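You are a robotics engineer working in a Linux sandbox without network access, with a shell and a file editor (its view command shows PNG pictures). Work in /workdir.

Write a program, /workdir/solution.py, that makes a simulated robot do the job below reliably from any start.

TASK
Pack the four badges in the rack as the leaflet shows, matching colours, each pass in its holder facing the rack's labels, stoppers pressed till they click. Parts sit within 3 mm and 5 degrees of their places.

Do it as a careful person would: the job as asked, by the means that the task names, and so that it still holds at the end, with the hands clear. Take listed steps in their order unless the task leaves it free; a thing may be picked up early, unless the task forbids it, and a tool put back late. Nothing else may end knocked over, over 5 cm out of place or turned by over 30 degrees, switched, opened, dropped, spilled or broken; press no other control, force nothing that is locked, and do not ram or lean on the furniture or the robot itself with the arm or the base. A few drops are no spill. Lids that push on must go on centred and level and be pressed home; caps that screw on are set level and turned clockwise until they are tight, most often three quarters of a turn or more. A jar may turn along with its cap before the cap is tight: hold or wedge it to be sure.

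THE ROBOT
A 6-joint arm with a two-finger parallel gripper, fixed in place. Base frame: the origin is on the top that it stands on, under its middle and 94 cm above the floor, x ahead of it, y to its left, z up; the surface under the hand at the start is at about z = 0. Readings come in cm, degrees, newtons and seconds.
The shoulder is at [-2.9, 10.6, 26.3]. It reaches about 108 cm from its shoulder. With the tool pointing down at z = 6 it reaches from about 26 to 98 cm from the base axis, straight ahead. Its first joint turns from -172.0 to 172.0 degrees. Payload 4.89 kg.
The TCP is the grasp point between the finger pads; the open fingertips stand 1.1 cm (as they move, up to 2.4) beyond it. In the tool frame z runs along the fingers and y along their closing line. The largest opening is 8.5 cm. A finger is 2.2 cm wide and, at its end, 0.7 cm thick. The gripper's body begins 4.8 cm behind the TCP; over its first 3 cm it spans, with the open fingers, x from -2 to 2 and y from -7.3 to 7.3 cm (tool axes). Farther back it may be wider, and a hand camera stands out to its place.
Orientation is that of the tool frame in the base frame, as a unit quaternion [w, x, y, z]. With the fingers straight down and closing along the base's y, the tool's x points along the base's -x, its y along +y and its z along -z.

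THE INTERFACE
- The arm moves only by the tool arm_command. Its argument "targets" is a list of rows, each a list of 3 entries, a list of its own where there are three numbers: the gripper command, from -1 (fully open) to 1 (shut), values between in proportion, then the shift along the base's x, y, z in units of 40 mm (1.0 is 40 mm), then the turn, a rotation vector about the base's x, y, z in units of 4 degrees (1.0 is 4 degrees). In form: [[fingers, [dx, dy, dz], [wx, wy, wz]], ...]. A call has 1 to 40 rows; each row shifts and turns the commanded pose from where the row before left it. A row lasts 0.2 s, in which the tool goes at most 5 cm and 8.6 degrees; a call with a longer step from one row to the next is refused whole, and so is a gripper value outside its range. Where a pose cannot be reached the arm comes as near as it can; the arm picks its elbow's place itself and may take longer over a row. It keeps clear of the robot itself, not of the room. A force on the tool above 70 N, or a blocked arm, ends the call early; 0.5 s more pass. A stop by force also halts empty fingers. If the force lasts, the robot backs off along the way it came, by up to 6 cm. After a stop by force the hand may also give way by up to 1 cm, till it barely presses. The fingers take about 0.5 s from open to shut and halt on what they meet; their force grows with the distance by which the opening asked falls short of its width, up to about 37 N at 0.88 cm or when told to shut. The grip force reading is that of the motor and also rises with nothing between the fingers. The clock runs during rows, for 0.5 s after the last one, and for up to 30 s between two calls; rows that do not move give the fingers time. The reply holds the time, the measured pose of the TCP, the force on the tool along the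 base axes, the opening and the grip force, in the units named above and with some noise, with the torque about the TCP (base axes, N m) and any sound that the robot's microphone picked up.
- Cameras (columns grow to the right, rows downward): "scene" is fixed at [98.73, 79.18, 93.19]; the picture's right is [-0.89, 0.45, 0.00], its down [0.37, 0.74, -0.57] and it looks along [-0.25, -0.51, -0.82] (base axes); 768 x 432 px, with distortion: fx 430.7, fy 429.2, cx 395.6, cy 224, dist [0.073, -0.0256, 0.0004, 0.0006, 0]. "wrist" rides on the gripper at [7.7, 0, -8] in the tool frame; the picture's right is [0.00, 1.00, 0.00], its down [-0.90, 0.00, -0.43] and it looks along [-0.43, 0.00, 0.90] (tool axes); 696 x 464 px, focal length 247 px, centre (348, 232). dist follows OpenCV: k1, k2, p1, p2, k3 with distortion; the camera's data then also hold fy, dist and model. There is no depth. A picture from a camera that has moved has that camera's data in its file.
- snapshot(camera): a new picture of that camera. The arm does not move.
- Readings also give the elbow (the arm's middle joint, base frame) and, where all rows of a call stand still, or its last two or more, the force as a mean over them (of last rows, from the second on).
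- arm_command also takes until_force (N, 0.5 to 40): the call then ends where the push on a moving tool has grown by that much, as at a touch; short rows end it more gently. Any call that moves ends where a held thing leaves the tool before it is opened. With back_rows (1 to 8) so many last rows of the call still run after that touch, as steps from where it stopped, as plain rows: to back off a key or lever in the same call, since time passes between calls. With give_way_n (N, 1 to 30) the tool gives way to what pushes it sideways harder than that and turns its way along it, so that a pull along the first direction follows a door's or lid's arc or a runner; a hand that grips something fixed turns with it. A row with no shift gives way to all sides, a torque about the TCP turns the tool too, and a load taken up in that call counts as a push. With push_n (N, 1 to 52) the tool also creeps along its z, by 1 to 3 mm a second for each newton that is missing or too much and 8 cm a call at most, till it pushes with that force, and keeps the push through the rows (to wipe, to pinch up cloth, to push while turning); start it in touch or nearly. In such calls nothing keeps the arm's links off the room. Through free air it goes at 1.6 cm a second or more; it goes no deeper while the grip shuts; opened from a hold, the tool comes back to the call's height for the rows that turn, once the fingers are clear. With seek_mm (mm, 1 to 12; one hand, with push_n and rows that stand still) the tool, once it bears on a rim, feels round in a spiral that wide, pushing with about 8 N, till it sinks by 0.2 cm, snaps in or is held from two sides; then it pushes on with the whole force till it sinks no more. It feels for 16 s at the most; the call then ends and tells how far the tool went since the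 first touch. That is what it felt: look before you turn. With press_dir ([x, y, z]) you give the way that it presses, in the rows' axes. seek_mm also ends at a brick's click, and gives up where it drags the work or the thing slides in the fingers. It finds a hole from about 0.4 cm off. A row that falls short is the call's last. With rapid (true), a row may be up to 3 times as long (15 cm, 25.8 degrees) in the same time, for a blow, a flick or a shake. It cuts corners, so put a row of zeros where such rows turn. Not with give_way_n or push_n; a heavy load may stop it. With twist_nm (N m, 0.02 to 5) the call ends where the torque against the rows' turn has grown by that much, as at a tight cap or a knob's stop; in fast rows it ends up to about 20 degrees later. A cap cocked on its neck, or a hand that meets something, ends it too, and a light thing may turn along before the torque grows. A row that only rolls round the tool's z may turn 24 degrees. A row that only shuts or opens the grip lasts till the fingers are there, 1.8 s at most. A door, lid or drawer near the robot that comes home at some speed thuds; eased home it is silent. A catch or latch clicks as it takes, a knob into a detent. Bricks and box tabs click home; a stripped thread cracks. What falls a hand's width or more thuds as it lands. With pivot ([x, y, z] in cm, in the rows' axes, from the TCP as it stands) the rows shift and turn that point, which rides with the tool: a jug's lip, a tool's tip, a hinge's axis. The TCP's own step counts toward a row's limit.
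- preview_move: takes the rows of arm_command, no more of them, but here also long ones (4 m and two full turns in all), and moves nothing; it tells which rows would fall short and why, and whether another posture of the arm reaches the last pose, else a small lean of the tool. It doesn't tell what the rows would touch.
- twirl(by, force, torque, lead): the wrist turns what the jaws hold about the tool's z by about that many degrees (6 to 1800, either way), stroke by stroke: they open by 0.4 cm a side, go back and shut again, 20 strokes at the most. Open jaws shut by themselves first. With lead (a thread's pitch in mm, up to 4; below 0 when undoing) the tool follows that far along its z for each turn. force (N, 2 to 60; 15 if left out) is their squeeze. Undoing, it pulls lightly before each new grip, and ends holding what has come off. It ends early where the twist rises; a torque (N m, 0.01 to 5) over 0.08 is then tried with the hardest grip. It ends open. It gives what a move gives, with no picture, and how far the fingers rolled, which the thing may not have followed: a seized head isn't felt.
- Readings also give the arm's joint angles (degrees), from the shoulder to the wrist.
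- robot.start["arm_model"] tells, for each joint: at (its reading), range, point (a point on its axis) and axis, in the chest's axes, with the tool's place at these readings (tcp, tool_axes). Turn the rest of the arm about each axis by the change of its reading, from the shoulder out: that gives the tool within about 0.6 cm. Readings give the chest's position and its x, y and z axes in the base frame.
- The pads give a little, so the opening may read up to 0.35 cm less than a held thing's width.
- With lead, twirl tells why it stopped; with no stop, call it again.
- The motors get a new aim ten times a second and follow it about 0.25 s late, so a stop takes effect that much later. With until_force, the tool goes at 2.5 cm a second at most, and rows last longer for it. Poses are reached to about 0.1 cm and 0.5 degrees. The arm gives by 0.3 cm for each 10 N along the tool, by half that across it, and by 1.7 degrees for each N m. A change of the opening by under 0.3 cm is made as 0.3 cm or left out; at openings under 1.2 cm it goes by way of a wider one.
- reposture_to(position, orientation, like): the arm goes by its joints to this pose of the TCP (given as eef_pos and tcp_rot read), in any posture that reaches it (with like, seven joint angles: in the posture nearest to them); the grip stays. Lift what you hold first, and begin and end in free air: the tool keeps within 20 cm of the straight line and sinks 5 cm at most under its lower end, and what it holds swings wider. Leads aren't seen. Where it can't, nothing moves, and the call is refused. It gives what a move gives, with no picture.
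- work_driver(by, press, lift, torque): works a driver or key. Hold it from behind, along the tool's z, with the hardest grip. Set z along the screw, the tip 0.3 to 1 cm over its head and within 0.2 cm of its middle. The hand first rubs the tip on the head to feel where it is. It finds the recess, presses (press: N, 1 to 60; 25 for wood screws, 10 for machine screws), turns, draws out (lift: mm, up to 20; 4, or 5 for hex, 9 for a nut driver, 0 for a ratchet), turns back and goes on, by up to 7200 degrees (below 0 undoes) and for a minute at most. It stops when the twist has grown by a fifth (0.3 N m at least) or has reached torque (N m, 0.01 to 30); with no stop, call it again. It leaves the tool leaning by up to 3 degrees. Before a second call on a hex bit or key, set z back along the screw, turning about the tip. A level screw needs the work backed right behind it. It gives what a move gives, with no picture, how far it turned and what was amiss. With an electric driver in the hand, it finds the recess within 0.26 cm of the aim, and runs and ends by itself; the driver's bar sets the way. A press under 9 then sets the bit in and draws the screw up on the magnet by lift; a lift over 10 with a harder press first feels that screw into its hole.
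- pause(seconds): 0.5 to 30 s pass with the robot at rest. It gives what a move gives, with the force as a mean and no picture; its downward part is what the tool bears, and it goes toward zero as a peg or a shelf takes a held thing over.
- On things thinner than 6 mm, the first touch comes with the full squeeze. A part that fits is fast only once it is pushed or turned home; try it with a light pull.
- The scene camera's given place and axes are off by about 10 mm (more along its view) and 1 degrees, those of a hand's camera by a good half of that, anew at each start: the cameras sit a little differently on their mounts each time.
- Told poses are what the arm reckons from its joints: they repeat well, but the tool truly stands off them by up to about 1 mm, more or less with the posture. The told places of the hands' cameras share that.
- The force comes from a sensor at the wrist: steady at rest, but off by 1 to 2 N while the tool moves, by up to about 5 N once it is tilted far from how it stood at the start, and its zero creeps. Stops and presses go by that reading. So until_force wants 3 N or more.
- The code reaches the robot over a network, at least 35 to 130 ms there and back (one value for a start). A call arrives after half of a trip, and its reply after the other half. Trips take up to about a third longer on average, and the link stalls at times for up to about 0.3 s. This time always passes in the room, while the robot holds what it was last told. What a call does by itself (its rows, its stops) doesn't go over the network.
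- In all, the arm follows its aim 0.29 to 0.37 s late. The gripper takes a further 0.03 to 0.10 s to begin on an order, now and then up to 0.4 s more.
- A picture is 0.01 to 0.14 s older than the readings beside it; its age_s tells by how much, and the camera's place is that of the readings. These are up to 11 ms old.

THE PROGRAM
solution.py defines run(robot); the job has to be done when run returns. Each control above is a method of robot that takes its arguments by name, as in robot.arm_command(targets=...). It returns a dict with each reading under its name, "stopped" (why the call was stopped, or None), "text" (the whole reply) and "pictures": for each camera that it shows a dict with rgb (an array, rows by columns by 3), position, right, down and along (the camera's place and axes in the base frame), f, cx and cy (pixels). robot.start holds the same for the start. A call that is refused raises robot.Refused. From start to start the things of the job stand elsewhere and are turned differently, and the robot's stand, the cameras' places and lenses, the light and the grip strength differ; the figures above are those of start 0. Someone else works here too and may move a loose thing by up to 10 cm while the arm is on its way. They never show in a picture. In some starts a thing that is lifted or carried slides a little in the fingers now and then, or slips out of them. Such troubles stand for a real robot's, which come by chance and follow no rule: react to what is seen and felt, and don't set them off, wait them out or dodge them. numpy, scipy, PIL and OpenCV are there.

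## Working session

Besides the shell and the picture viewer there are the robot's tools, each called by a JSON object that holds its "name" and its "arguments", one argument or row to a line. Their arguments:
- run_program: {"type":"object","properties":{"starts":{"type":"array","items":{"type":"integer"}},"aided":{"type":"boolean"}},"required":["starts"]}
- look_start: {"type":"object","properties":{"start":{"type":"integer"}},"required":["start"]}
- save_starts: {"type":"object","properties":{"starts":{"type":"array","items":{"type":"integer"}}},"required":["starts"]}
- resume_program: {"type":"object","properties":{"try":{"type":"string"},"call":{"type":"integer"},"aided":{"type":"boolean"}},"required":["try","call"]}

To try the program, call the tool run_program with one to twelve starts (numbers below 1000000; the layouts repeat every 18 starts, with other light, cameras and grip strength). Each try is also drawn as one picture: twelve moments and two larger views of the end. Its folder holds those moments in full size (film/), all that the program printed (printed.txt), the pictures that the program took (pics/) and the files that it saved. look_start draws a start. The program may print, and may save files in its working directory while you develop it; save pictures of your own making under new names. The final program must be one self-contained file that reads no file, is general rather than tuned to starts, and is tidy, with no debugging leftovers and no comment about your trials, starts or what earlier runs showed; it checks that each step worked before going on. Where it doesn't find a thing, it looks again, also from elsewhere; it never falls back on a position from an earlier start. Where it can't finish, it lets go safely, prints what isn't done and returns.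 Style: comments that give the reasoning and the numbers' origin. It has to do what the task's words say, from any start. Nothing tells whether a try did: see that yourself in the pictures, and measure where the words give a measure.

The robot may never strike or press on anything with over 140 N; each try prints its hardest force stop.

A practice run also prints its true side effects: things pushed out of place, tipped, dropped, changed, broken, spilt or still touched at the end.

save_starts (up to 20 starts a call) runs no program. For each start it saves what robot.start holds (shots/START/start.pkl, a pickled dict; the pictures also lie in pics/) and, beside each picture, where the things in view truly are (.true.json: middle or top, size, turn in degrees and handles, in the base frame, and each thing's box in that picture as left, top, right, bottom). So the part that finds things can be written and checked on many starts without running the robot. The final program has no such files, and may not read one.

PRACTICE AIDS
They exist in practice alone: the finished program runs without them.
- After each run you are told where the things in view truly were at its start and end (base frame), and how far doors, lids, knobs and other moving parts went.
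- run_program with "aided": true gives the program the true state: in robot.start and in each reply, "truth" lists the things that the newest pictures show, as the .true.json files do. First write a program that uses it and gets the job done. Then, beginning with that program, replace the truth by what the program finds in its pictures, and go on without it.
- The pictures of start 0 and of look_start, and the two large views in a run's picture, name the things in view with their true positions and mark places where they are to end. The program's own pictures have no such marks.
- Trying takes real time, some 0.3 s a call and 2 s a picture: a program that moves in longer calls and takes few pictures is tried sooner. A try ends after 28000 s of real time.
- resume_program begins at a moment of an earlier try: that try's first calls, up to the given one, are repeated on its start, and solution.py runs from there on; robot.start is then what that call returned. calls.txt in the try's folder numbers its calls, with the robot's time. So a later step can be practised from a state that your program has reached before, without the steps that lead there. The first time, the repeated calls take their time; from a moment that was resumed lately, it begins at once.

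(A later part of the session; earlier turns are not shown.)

```bash
cd /workdir; cat src/g_pack.py
```

```text
# -------------------------------------------------------------------------------- packing

CARRY = 26.5                            # a part's top over its pocket: a sleeve then clears the sleeves in the rack
LAST_RESORT = -0.25                     # a clearance that uses up what the arm's model has in hand
# Where to try, in cm along and across the pocket, as long as a part lands on a rim.
FEEL = [(0, 0), (0, 0), (0.3, 0), (-0.3, 0), (0, 0.2), (0, -0.2), (0.6, 0), (-0.6, 0), (1.0, 0), (-1.0, 0)]


def clear_of(lane, stopper, spare):
    return lane.distance(apply(raised(stopper, 4), STOPPER_HEAD.points)).min() > spare


class Packer:
    def __init__(self, robot):
        self.arm = Arm(robot)
        self.kit = Kit(self.arm)
        self.grasp = None               # the tool's pose in the frame of the thing that it holds
        self.origin = None              # where that thing was taken from, and by which hold

    def pocket(self, k, turned):
        return self.kit.rack @ shift(POCKET_X[k]) @ turn(z=turned)

    def plan(self, kind, pose, name, pockets, most, aside=0):
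        """(grasp, pocket, turn) with the least lean that serves both to take a part and to put it in."""
        room, hold = self.kit.room(name), kind.hold
        heights = (1.2 if kind is SLEEVE else RIM + hold.depth - hold.top, CARRY - hold.top)
        for pair in itertools.batched((shift(aside) @ grasp for grasp in grasps(hold, most)), 2):
            options = []
            for grasp in pair:
                way_in = [above(pose @ grasp, z) for z in (0, 2, 4)] + [raised(pose @ grasp, max(hold.top + 2, 6))]
                if room.admits(way_in, hold.opening):
                    roll = inverse(pose @ grasp)[5]
                    for k, turned in itertools.product(pockets, (0,) if kind in MARKS else (0, 180)):
                        tools = [self.pocket(k, turned) @ shift(z=z) @ grasp for z in heights]
                        if self.kit.room(name, k).admits(tools, hold.opening):
                            # The far pockets come first, since the arm would have to lean over the near ones.
                            way = abs(self.arm.joints[5] - roll) + abs(roll - inverse(tools[0])[5])
                            options.append((-reach_of(tools[0]) // 3, way, (grasp, k, turned)))
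            if options:
                return min(options, key=lambda option: option[:2])[2]
        return None

    def hover(self, pose, grasp, hold):
        """Brings the open hand just over a grasp and takes a picture there."""
        _TAG[0] = 'hover'  #DBG
        self.arm.grip(hold.opening)
        self.arm.travel(above(pose @ grasp, hold.depth + 3), self.kit.room())
        return self.arm.look()

    def take(self, pose, grasp, hold, slack, askew=False):
        """Goes down on a thing and grips it; gives it up again if the width isn't right.

        A thing that lies askew to the pads shows its width only once it is lifted enough to tip into line.
        """
        arm, tool = self.arm, pose @ grasp
        # Across a sleeve's width the jaws have only 0.1 cm to spare, so they feel their way over it.
        for _ in range(9 if hold.opening - hold.width < 0.5 else 1):
            arm.straight(above(tool, hold.depth + 2.5))
            torque = arm.reply["ft_torque"]
            if arrived := arm.straight(tool, step=0.3, until_force=5) or gap(arm.pose, tool)[0] < 0.2:
                break
            # The twist tells which finger has landed; the hand shifts that way.
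            side = np.sign(np.cross(UP, np.subtract(arm.reply["ft_torque"], torque)) @ tool[:3, 1])
            log('! landed', side, arm.pose[2, 3] - tool[2, 3], np.subtract(arm.reply["ft_torque"], torque))  #DBG
            tool = tool @ shift(y=0.08 * side)
        if arrived:
            arm.grip(0)
        # The pads line the thing up between them; in their plane it stays as it stood.
        move, spin = step_between(np.eye(4), inv(tool) @ arm.pose)
        if arrived and askew:
            arm.rise(4, step=0.5)
        if not arrived or abs(arm.opening - hold.width) > min(slack, hold.width * 0.6):
            felt = f"the grip read {arm.opening} cm" if arrived else arm.reply["stopped"]
            self.let_go(hold)
            raise Lost(felt)
        self.grasp, arm.held = grasp @ shift(move[0], 0, move[2]) @ turn(y=spin[1]), arm.opening
        self.origin = pose, hold

    def lift(self, kind):
        arm = self.arm
        _TAG[0] = 'gripped ' + kind.name; self.arm.look(); _HELD[:] = kind.name, self.grasp, kind.size[2]; tcheck('gripped', kind.name, self.arm.pose @ inv(self.grasp), kind.size[2])  #DBG
        arm.load = apply(inv(self.grasp), filled([kind.body], 2.5))
        if not arm.rise(max(kind.size[2] + 2, 6), step=1.5):
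            raise Trouble(f"stopped while lifting: {arm.reply['stopped']}")

    def let_go(self, hold):
        _HELD[:] = []  #DBG
        self.arm.grip(hold.opening if hold.width > 1 else 1.6)
        self.arm.straight(above(self.arm.aim, hold.depth + 3))

    def bring(self, kind, k, turned):
        """Carries the held part over its pocket, and sees that the rack is still there."""
        def go_over():
            arm.travel(self.pocket(k, turned) @ shift(z=CARRY - height) @ self.grasp, kit.room())

        arm, kit = self.arm, self.kit
        half_x, half_y, height = kind.size
        moved = np.inf
        for _ in range(4):
            go_over()
            _TAG[0] = 'over pocket'  #DBG
            view, pose = arm.look(), arm.pose @ inv(self.grasp)
            tcheck('carried', kind.name, pose, height)  #DBG
            if kind is SLEEVE and (slid := slid_sleeve(view, pose)) is not None:
                log('! slid in hand', *step_between(pose, slid)); tcheck('carried', kind.name, slid, height)  #DBG
                pose, self.grasp = slid, inv(slid) @ arm.pose
                go_over()
            held = [(pose, [block(0, 0, half_x, half_y + 0.2, -0.5, height)])]
            seen = kit.rack if moved < 1 else confirm([view], LABELLED_RACK, kit.rack, kit.rack_hiders(held))
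            if seen is not None:
                kit.rack = seen
                return self.pocket(k, turned)
            moved = kit.study_rack()
        raise Trouble("the rack does not stay in its place")

    def put(self, place, x, y, z, step=0.5, force=6):
        """Moves the held part's foot to a spot in the place's frame, or to a touch; returns the height it got to."""
        self.arm.straight(place @ shift(x, y, z) @ self.grasp, step, until_force=force)
        log('   foot', (x, y, z), apply(inv(place) @ self.arm.pose @ inv(self.grasp), (0, 0, 0)))  #DBG
        return self.foot()

    def enter(self, place, y, rim, depth, firm=4):
        """Lowers the held part past a rim, feeling round if it lands on it; returns the x that worked."""
        for attempt, (dx, dy) in enumerate(FEEL):
            if self.put(place, dx, y + dy, rim + 2.0) > rim + 2.5:
                raise Trouble("something is in the way over the pocket")
            foot = self.put(place, dx, y + dy, rim - depth, 0.15, force=4)
            if rim - depth + 0.15 <= foot < rim - 0.15:     # in the rim's chamfer, which will centre it
                foot = self.put(place, dx, y + dy, rim - depth - 0.3, 0.15, force=firm)
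            if foot < rim - depth + 0.15:
                return dx
            self.arm.rise(1.2)
            if attempt == 0:
                self.gauge(place, rim)
        raise Trouble("the part would not go in")

    def gauge(self, place, rim):
        """Sets the held part down on the rim's front wall, to feel how far it has slid in the fingers."""
        self.put(place, 0, 0.9, rim + 2.0)
        foot = self.put(place, 0, 0.9, rim - 0.4, 0.15, force=4)
        log('! gauge', foot - rim)  #DBG
        if foot > rim + 0.1:
            self.grasp = raised(self.grasp, foot - rim)
        self.arm.rise(1.0)

    def insert_sleeve(self, place):
        x = self.enter(place, 0, 4.0, 1.0, firm=15)
        if not 0.5 < self.put(place, x / 2, 0, 0, 0.2, force=12) < 2.5:
            raise Trouble("the sleeve did not come down on its pocket's floor")

    def insert_bundle(self, place):
        # The gripped plate lies 0.14 behind the bundle's middle.
        x = self.enter(place, -0.14, RIM, 1.0)
        foot = RIM + 0.25 + BUNDLE.hold.depth - BUNDLE.hold.top
        if self.put(place, x, -0.14, foot, 0.4, force=5) > foot + 0.3:
            raise Trouble("the bundle stuck in its sleeve")

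    def insert_pass(self, place):
        """The holder's slot is 0.18 wide and the holder has 0.25 of play, so the slot can't be aimed
        at.  The pass goes down in front of the holder's plate, backs up to it and follows it in."""
        self.enter(place, 0.45, RIM, 2.0)
        for x, back in [(0, -0.2)] + [(x, -0.28) for x in (0, 0.25, -0.25, 0.5, -0.5, 0.8, -0.8)]:
            self.put(place, x, 0.3, 10.6)
            self.put(place, x, back, 10.6, 0.2)
            if self.put(place, x, back, 8.6, 0.12, force=3.5) < 8.8:
                break
            self.put(place, x, back, 10.6)
        else:
            raise Trouble("the pass did not find its holder's slot")
        foot = RIM + 0.25 + PASS.hold.depth - PASS.hold.top
        self.put(place, x, 0, 8.3, 0.2, force=3.5)
        if self.put(place, x, 0, foot, 0.25, force=3.5) > foot + 0.3:
            raise Trouble("the pass stuck in its holder")
        # The holder may have landed 0.35 off the middle.  The pass has up to 0.14 of play in it,
        # so strokes that die away shove it to the middle whatever that play is.
        for x in (0.24, -0.2, 0.16, -0.12, 0.08, 0):
            self.put(place, x, 0, foot, 0.1, force=3.5)

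    def insert_stopper(self, place):
        """Returns whether it clicked; that takes about 20 N."""
        self.enter(place, 0, RIM, 0.35, firm=10)
        self.arm.rise(-3.0, 0.12, until_force=28)
        return bool(self.arm.reply.get("heard"))

    def press(self, opening, height, force):
        """Lowers the empty fingertips to a height, or until they press with a force; returns how low they got."""
        def tips():
            return apply(arm.pose, [(x, 0, finger_tip(opening)) for x in (-1.1, 1.1)])[:, 2].min()

        arm = self.arm
        arm.grip(opening)
        start = arm.aim
        arm.rise(height - tips(), 0.25, until_force=force)
        reached = tips()
        log('   pressed', reached, arm.reply.get('heard'))  #DBG
        arm.straight(start)
        return reached

    def foot(self):
        """The height of the held part's foot, or of where it would be."""
        return (self.arm.pose @ inv(self.grasp))[2, 3]

    def insert(self, kind, k, turned):
        """Gets the held part into its place at pocket k; returns whether something clicked."""
        method = (self.insert_sleeve, self.insert_bundle, self.insert_pass, self.insert_stopper)[STEPS.index(kind)]
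        for tries_left in (2, 1, 0):
            place = self.bring(kind, k, turned)
            try:
                return method(place)
            except Lost:
                # From so low a part can only have fallen into its place.
                if self.foot() > {SLEEVE: 3.5, PASS: 9.0}.get(kind, RIM - 0.2):
                    raise
                return False
            except Trouble as trouble:
                log('! insert', trouble)  #DBG
                self.arm.rise(CARRY - kind.size[2] - self.foot(), step=1)
                if not tries_left:
                    raise
                self.kit.study_rack()

    def install(self, kind, k, turned):
        """Puts the held part in at pocket k, lets go of it, and feels that it has gone all the way down."""
        clicked = self.insert(kind, k, turned)
        self.let_go(kind.hold)
        # Half open, the fingertips bear on a sleeve's walls; shut, they fit between them.
        opening, top, force = {SLEEVE: (1.2, RIM, 12), STOPPER: (0, RIM + 1.1, 30)}.get(kind, (0, RIM, 6))
        for tries_left in () if clicked else (1, 0):
            reached = self.press(opening, top - 0.3 - force / 30, force)
            if kind not in MARKS and reached < top - 0.45:
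                raise Lost(f"the {kind.name} was not felt in its place")
            if reached < top + 0.3:
                break
            if not tries_left:
                raise Stuck(f"a {kind.name} stands too high in its place")
        self.kit.packed[k] += 1
        _TAG[0] = 'placed ' + kind.name; self.arm.look(); tcheck(f'placed {bool(clicked)}', kind.name, self.pocket(k, turned) @ shift(z={SLEEVE: 1.2, BUNDLE: 1.5, PASS: 1.9, STOPPER: 12.2}[kind]), kind.size[2])  #DBG

    def pack_from(self, kind):
        """Takes one more part from its stand to the rack."""
        kit, stand = self.kit, self.kit.stands[kind]
        if not stand.studied:
            kit.study(kind)
        open_pockets = [k for k in range(4) if kit.packed[k] == STEPS.index(kind)]

        def plan(slot, most):
            pockets = [k for k in open_pockets if stand.parts[slot][0] in (None, kit.labels[k])]
            # A pass that has fallen into the stand may lean on this one, so it is then gripped by its outer half.
            outward = -np.sign((inv(stand.part(slot)) @ stand.pose)[0, 3]) * (kind is PASS and bool(kit.strays))
            return self.plan(kind, stand.part(slot), (kind, slot), pockets, most, 1.4 * outward)

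        slots = sorted(stand.parts, key=lambda slot: reach_of(stand.part(slot)))
        slot, chosen = next(((slot, found) for slot in slots if (found := plan(slot, 30))), (None, None))
        if not chosen:
            if len(slots) < 4 and any(self.pull_nearer(stand, lambda: all(plan(slot, most) for slot in slots[::-1]))
                                      for most in (20, 30)):
                return
            slot, chosen = next(((slot, found) for slot in slots if (found := plan(slot, 55))), (None, None))
        if not chosen:
            raise Trouble(f"no {kind.name} is within reach")
        grasp, k, turned = chosen
        log('== take', kind.name, slot, stand.parts[slot], 'pocket', k, 'lean', np.degrees(np.arccos(-grasp[2, 2])))  #DBG
        pose = self.approach(stand, inv(stand.pose) @ stand.part(slot), grasp, kind.hold)
        with self.minding(Stray(kind, stand.parts.pop(slot)[0])):
            self.take(pose, grasp, kind.hold, 0.12)
            self.lift(kind)
            self.install(kind, k, turned)

    @contextlib.contextmanager
    def minding(self, stray):
        """If the work on a part fails, sets it down again unless it has fallen, and looks where it is."""
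        try:
            yield
        except Trouble:
            self.put_back()
            self.look_for(stray)
            raise

    def put_back(self):
        """Sets down what the hand holds where it came from."""
        with contextlib.suppress(Lost):
            if self.arm.held:
                log('! put back')  #DBG
                pose, hold = self.origin
                self.arm.travel(raised(pose @ self.grasp, 8), self.kit.room())
< truncated lines 288-496 >
... table's edge")
        log('== stroke', last, opening, 'lean', np.degrees(np.arccos(-push[2, 2])))  #DBG
        arm.grip(opening)
        arm.travel(raised(tools[0], 6), room)
        if arm.straight(raised(tools[0], -1.2), step=0.3, until_force=4) or gap(arm.pose, tools[0])[0] > 1.2:
            raise Trouble("the fingertips did not come down on the pass")
        arm.follow([], rest=4, push_n=8, press_dir=[0, 0, -1])
        sunk = arm.aim[2, 3] - tools[0][2, 3]
        arm.follow([raised(between(a, b, t), sunk) for a, b in itertools.pairwise(tools) for t in (0.5, 1)],
                   push_n=8, press_dir=[0, 0, -1])
        reached = arm.pose @ inv(push)
        arm.rise(8)
        return reached

    def set_down(self, berth):
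        """Lowers the held part to a touch; if it lands on a gap's wall, it tries to either side."""
        arm = self.arm
        arm.travel(raised(berth @ self.grasp, 5), self.kit.room())
        for aside in (0, 0.4, -0.4, 0.8, -0.8):
            tool = berth @ shift(y=aside) @ self.grasp
            arm.straight(raised(tool, 3))
            arm.straight(raised(tool, -0.4), step=0.3, until_force=4)
            log('! set down', aside, arm.pose[2, 3] - tool[2, 3])  #DBG
            if arm.pose[2, 3] < tool[2, 3] + 1:
                return
            arm.rise(1)

    def approach(self, stand, where, grasp, hold):
        """Hovers over a pose in a stand's frame and sees that the stand is still there; returns that pose."""
        view = self.hover(stand.pose @ where, grasp, hold)
        seen = confirm([view], stand.kind.stand, stand.pose, self.kit.stand_hiders(stand))
        if seen is not None:
            stand.pose = seen
        elif self.kit.study(stand.kind) > 1:
            raise Trouble(f"the stand of the {stand.kind.name}s has been moved")
        else:
            self.hover(stand.pose @ where, grasp, hold)
        if hold is stand.kind.hold: tcheck('to take', stand.kind.name, stand.pose @ where, stand.kind.size[2])  #DBG
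        return stand.pose @ where

    def pull_nearer(self, stand, good):
        """Slides a stand the shortest free way to where good() holds.  Returns whether it did."""
        start = stand.pose
        inward = np.degrees(np.arctan2(*(SHOULDER - start[:3, 3])[1::-1]))
        moves = itertools.product(range(2, 19, 2), range(-60, 61, 20), range(-75, 76, 15))
        for length, bearing, spin in sorted(moves, key=lambda m: m[0] + abs(m[1]) / 60 + abs(m[2]) / 8):
            goal = shift(*apply(turn(z=inward + bearing), (length, 0, 0))) @ start @ turn(z=spin)
            if self.slides_freely(stand, goal):
                stand.pose = goal
                fine = good()
                stand.pose = start
                if fine and self.slide(stand, goal):
                    stand.home = start if stand.home is None else stand.home
                    return True
        return False

    def slides_freely(self, stand, goal):
        kind = stand.kind
        room = self.kit.room(kind, *((kind, slot) for slot in stand.parts))
        rim = filled([block(0, 0, *kind.base, 1.5, 1.5)], 1.5)
        gaps = [room.distance(apply(between(stand.pose, goal, t), rim)).min() for t in np.linspace(0, 1, 9)]
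        footing = apply(goal, corners_of(*block(0, 0, 7, 6, 0, 0)))
        return min(gaps) > min(1.0, gaps[0] - 0.1) and self.kit.on_table(footing)

    def slide(self, stand, goal):
        """Slides a stand by an empty slot's wall.  Returns False if there is no such grip."""
        kind, start = stand.kind, stand.pose
        rooms = []
        for stand.pose in (goal, between(start, goal, 0.5), start):
            rooms.insert(0, (stand.pose, self.kit.room(kind)))
        spots = [shift(x + along, y + np.sign(y) * kind.handle_offset)
                 for along in (0, -1, 1, -2, 2) for x, y in kind.slots if (x, y) not in stand.parts]
        grips = [spot @ grasp for grasp in grasps(kind.handle, 50) for spot in spots]
        for spare, grasp in itertools.product((0.3, LAST_RESORT), grips):
            if (all(room.admits([pose @ grasp, raised(pose @ grasp, 4.5)], kind.handle.opening, spare)
                    for pose, room in rooms) and abs(inverse(start @ grasp)[5] - inverse(goal @ grasp)[5]) < 120):
                break
        else:
            return False
        log('== slide', kind.name, xyy(inv(start) @ goal), grasp[:2, 3], 'lean', np.degrees(np.arccos(-grasp[2, 2])))  #DBG
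        self.take(self.approach(stand, np.eye(4), grasp, kind.handle), grasp, kind.handle, 0.3)
        rows = 1 + int(max(np.divide(gap(stand.pose, goal), (0.5, 2))))
        way = [between(stand.pose, goal, (k + 1) / rows) @ self.grasp for k in range(rows)]
        try:
            self.arm.follow(way, until_force=12)
        finally:
            reached = self.arm.pose @ inv(self.grasp)
            stand.pose = flat(*reached[:2, 3], yaw_of(reached))
            log('! slid', xyy(inv(goal) @ reached), self.arm.reply['stopped'] and 'stopped')  #DBG
            self.arm.grip(kind.handle.opening)
            self.let_go(kind.handle)
        return True

    def pack_stopper(self):
        """Takes one more stopper to the rack; the farthest pocket, which is the hardest to serve, has first pick."""
        kit = self.kit
        if not kit.stoppers:
            kit.seek_stoppers()
        pockets = sorted((k for k in range(4) if kit.packed[k] == 3), key=lambda k: -reach_of(self.pocket(k, 0)))
        plans = ((n, self.plan(STOPPER, pose, (STOPPER, n), [k], most))
                 for k in pockets for most in (0, 10, 20, 35) for n, pose in enumerate(kit.stoppers))
        n, chosen = next((plan for plan in plans if plan[1]), (0, None))
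        if not chosen:
            return self.fetch_stopper(n, pockets[0])
        grasp, k, turned = chosen
        log('== take stopper', xyy(kit.stoppers[n]), 'pocket', k, 'lean', np.degrees(np.arccos(-grasp[2, 2])))  #DBG
        with self.at_stopper(n, grasp, STOPPER.hold) as pose:
            self.take(pose, grasp, STOPPER.hold, 0.12)
        with self.minding(Stray(STOPPER, None)):
            self.lift(STOPPER)
            self.install(STOPPER, k, turned)

    @contextlib.contextmanager
    def at_stopper(self, n, grasp, hold):
        """Hovers over a stopper and gives its exact pose; if the work on it fails, looks where it went."""
        kit = self.kit
        view = self.hover(kit.stoppers[n], grasp, hold)
        pose = kit.stoppers.pop(n)
        fit = locate([view], STOPPER_HEAD, pose, 1.5, 10, lambda _: kit.hiders(), wooden=False)
        log('stopper check', xyy(inv(pose) @ fit.pose), fit.support)  #DBG
        try:
            if fit.support < FOUND:
                raise Trouble("a stopper is not where it was")
            tcheck('to take', 'stopper', fit.pose, 1.7)  #DBG
            yield fit.pose
        except Trouble:
            kit.refind_stopper(pose, 14)
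            raise

    def roomiest(self, n, options, spare):
        """Of (cost, grasp, hold) for a stopper, the (grasp, hold) that best keeps the arm clear; or None."""
        pose, room, merits = self.kit.stoppers[n], self.kit.room((STOPPER, n)), []
        for cost, grasp, hold in options:
            if room.admits([pose @ grasp, raised(pose @ grasp, 6)], hold.opening, spare):
                merits.append((min(room.clearance(inverse(pose @ grasp), hold.opening), 0.75) - cost, (grasp, hold)))
        log('roomiest', len(merits), max([m[0] for m in merits], default=0))  #DBG
        return max(merits, key=lambda merit: merit[0], default=(0, None))[1]

    def drag_stopper(self, n):
        """Draws a stopper that no grip reaches nearer, with the shut fingertips pressing on its near end."""
        arm, kit, pose = self.arm, self.kit, self.kit.stoppers[n]
        end = min((shift(x, 0, STOPPER.hold.top) for x in (-3.9, 3.9)), key=lambda end: reach_of(pose @ end))
        inward = (SHOULDER - apply(pose @ end, (0, 0, 0))) * (1, 1, 0)
        outward = np.degrees(np.arctan2(-inward[1], -inward[0])) - yaw_of(pose)
        hold = Hold(STOPPER.hold.top, 0, 0, 0)
        # The hand leans away from the robot, so the lower finger's outer edge is what touches.
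        touches = [(abs(skew) / 400, end @ turn(z=outward + skew) @ turn(y=-lean) @ turn(z=90 * side) @ DOWN
                    @ shift(0, -0.7 * side, -finger_tip(0)), hold)
                   for skew in range(-30, 31, 10) for lean in range(20, 56, 5) for side in (-1, 1)]
        grasp, _ = self.roomiest(n, touches, LAST_RESORT) or (None, None)
        stroke = shift(*inward * 2 / np.linalg.norm(inward))    # the fingertips slide too: it follows by 0.4 cm
        if grasp is None or not kit.room((STOPPER, n)).admits([stroke @ pose @ grasp], 0, LAST_RESORT):
            raise Trouble("a stopper lies out of reach")
        log('== drag stopper', xyy(pose), 'lean', np.degrees(np.arccos(-grasp[2, 2])))  #DBG
        with self.at_stopper(n, grasp, hold) as pose:
            arm.straight(raised(pose @ grasp, 1))
            if not arm.straight(raised(pose @ grasp, -0.5), step=0.1, until_force=4):
                arm.straight(stroke @ arm.aim, step=0.3, until_force=15)
            arm.rise(4)
        kit.refind_stopper(pose, 10)

    def fetch_stopper(self, n, k, lane=None):
        """Takes a stopper that is far off, hemmed in or in the way, and lays it where pocket k can be served."""
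        kit, pose, room = self.kit, self.kit.stoppers[n], self.kit.room((STOPPER, n))
        # Farther off its middle than 2 cm, a skew grip would squeeze it out of the fingers.
        chosen = self.roomiest(n, (
            (abs(skew) / 400 + abs(x) / 40 + (1 + grasp[2, 2]) / 3, shift(x) @ turn(z=skew) @ grasp,
             STOPPER.hold._replace(opening=4.0 + abs(skew) / 13))
            for x in (0, -2, 2) for skew in range(-30, 31, 15) for grasp in grasps(STOPPER.hold, 55)), 0.05)
        if not chosen:
            return self.drag_stopper(n)
        grasp, hold = chosen
        for goal in kit.free_places(pose, 6, 4, (STOPPER, n)):
            if ((lane is None or clear_of(lane, goal, 2))
                    and room.admits([goal @ grasp, raised(goal @ grasp, 6)], hold.opening, 0.5)
                    and room.admits([raised(goal, z) @ next(grasps(STOPPER.hold, 0)) for z in (1.5, 12)], 8.5, 1.5)
                    and self.plan(STOPPER, goal, (STOPPER, n), [k], 35)):
                break
        else:
            raise Trouble("there is no free place to lay a stopper")
        log('== fetch stopper', xyy(pose), 'to', xyy(goal), xyy(grasp), 'lean', np.degrees(np.arccos(-grasp[2, 2])))  #DBG
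        with self.at_stopper(n, grasp, hold) as pose:
            self.take(pose, grasp, hold, 1.2)
        with self.minding(Stray(STOPPER, None)):
            self.lift(STOPPER)
            self.arm.travel(raised(goal @ self.grasp, 5), kit.room())
            self.put(goal, 0, 0, -0.2, 0.3, force=4)
            self.let_go(hold)
        kit.refind_stopper(goal, 8)

    def restore(self, stand):
        """Slides an emptied stand back to where it was pulled from."""
        if not self.slide(stand, stand.home):
            print(f"Not done: the stand of the {stand.kind.name}s could not be put back.")
        elif gap(stand.pose, stand.home)[0] > 2:
            raise Trouble("a stand stopped short of its place")
        stand.home = None

    def advance(self):
        kit, kind = self.kit, STEPS[min(self.kit.packed)]
        if not kit.explored:
            return kit.explore()
        away = [stand for stand in kit.stands.values() if stand.home is not None and not stand.parts]
        if self.arm.blocked:            # only the leaflet is tall enough for that: it may have been moved
            self.arm.blocked = False
            kit.find_leaflet(kit.survey())
        if any(stray.fresh and self.pack_stray(stray) for stray in list(kit.strays)):
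            return
        if kit.strays and not (kit.stoppers if kind is STOPPER else kit.stands[kind].parts):
            # With its neighbours gone, a part may be easier to see and to grip.
            stray = min(kit.strays, key=lambda stray: stray.searches)
            stray.searches += 1
            if stray.searches > 2:
                raise Stuck(f"a {kind.name} has fallen where it can't be found or gripped")
            kit.track_down(stray, stray.spot)
        elif away:
            self.restore(away[0])
        elif kind is STOPPER:
            self.pack_stopper()
        else:
            self.pack_from(kind)

    def pack(self):
        effort = collections.Counter()  # spent on each part: a setback counts three times as much as a step
        while min(self.kit.packed) < 4:
            effort[sum(self.kit.packed)] += 1
            try:
                self.advance()
            except Trouble as trouble:
                _HELD[:] = []; log('! setback', trouble); _TAG[0] = 'setback'; self.arm.look(); log('! truth', [(t['name'][:12], t['centre'], t['tilt']) for t in _TRUTH[0] or [] if t['tilt'] > 4])  #DBG
                if self.arm.held:
                    raise
                effort[sum(self.kit.packed)] += 2
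                print("Setback:", trouble)
            if max(effort.values()) > 18:
                raise Stuck("too many tries at one part")

    def withdraw(self):
        """Sets down what the hand still holds where it came from, and takes the hand clear."""
        arm = self.arm
        with contextlib.suppress(Trouble):
            self.put_back()
        with contextlib.suppress(Trouble):
            high = perch(arm.pose, 30)
            if high is not None:
                arm.travel(forward(high)[0], self.kit.room())

    def report(self):
        for k, done in enumerate(self.kit.packed):
            if done < 4:
                print(f"Not done: badge {k + 1} of 4 lacks its", ", ".join(kind.name for kind in STEPS[done:]))
        for kind, stand in self.kit.stands.items():
            if stand.home is not None:
                print(f"Not done: the stand of the {kind.name}s has not been put back.")
        if min(self.kit.packed) == 4:
            print("All four badges are packed.")


def run(robot):
    packer = Packer(robot)
    _P[0] = packer  #DBG
    try:
        packer.pack()
    except (Trouble, Stuck) as trouble:
        log('TROUBLE', trouble)  #DBG
        _TAG[0] = 'trouble'; packer.arm.look(); log('! truth', [(t['name'][:12], t['centre'], t['tilt']) for t in _TRUTH[0] or [] if t['tilt'] > 4])  #DBG
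        print("Stopped:", trouble)
    except Exception as error:          # whatever went wrong, the hand still has to let go safely
        import traceback; log('TROUBLE', traceback.format_exc())  #DBG
        print("Stopped by an unforeseen error:", repr(error))
    packer.withdraw()
    packer.report()
    _TAG[0] = 'end'; packer.kit.rack is None or packer.kit.look_at(packer.kit.rack[:3, 3], yaw_of(packer.kit.rack) - 90, 12, 42, span=32 * packer.kit.rack[:3, 0]); log('cpu', time.process_time())  #DBG
```

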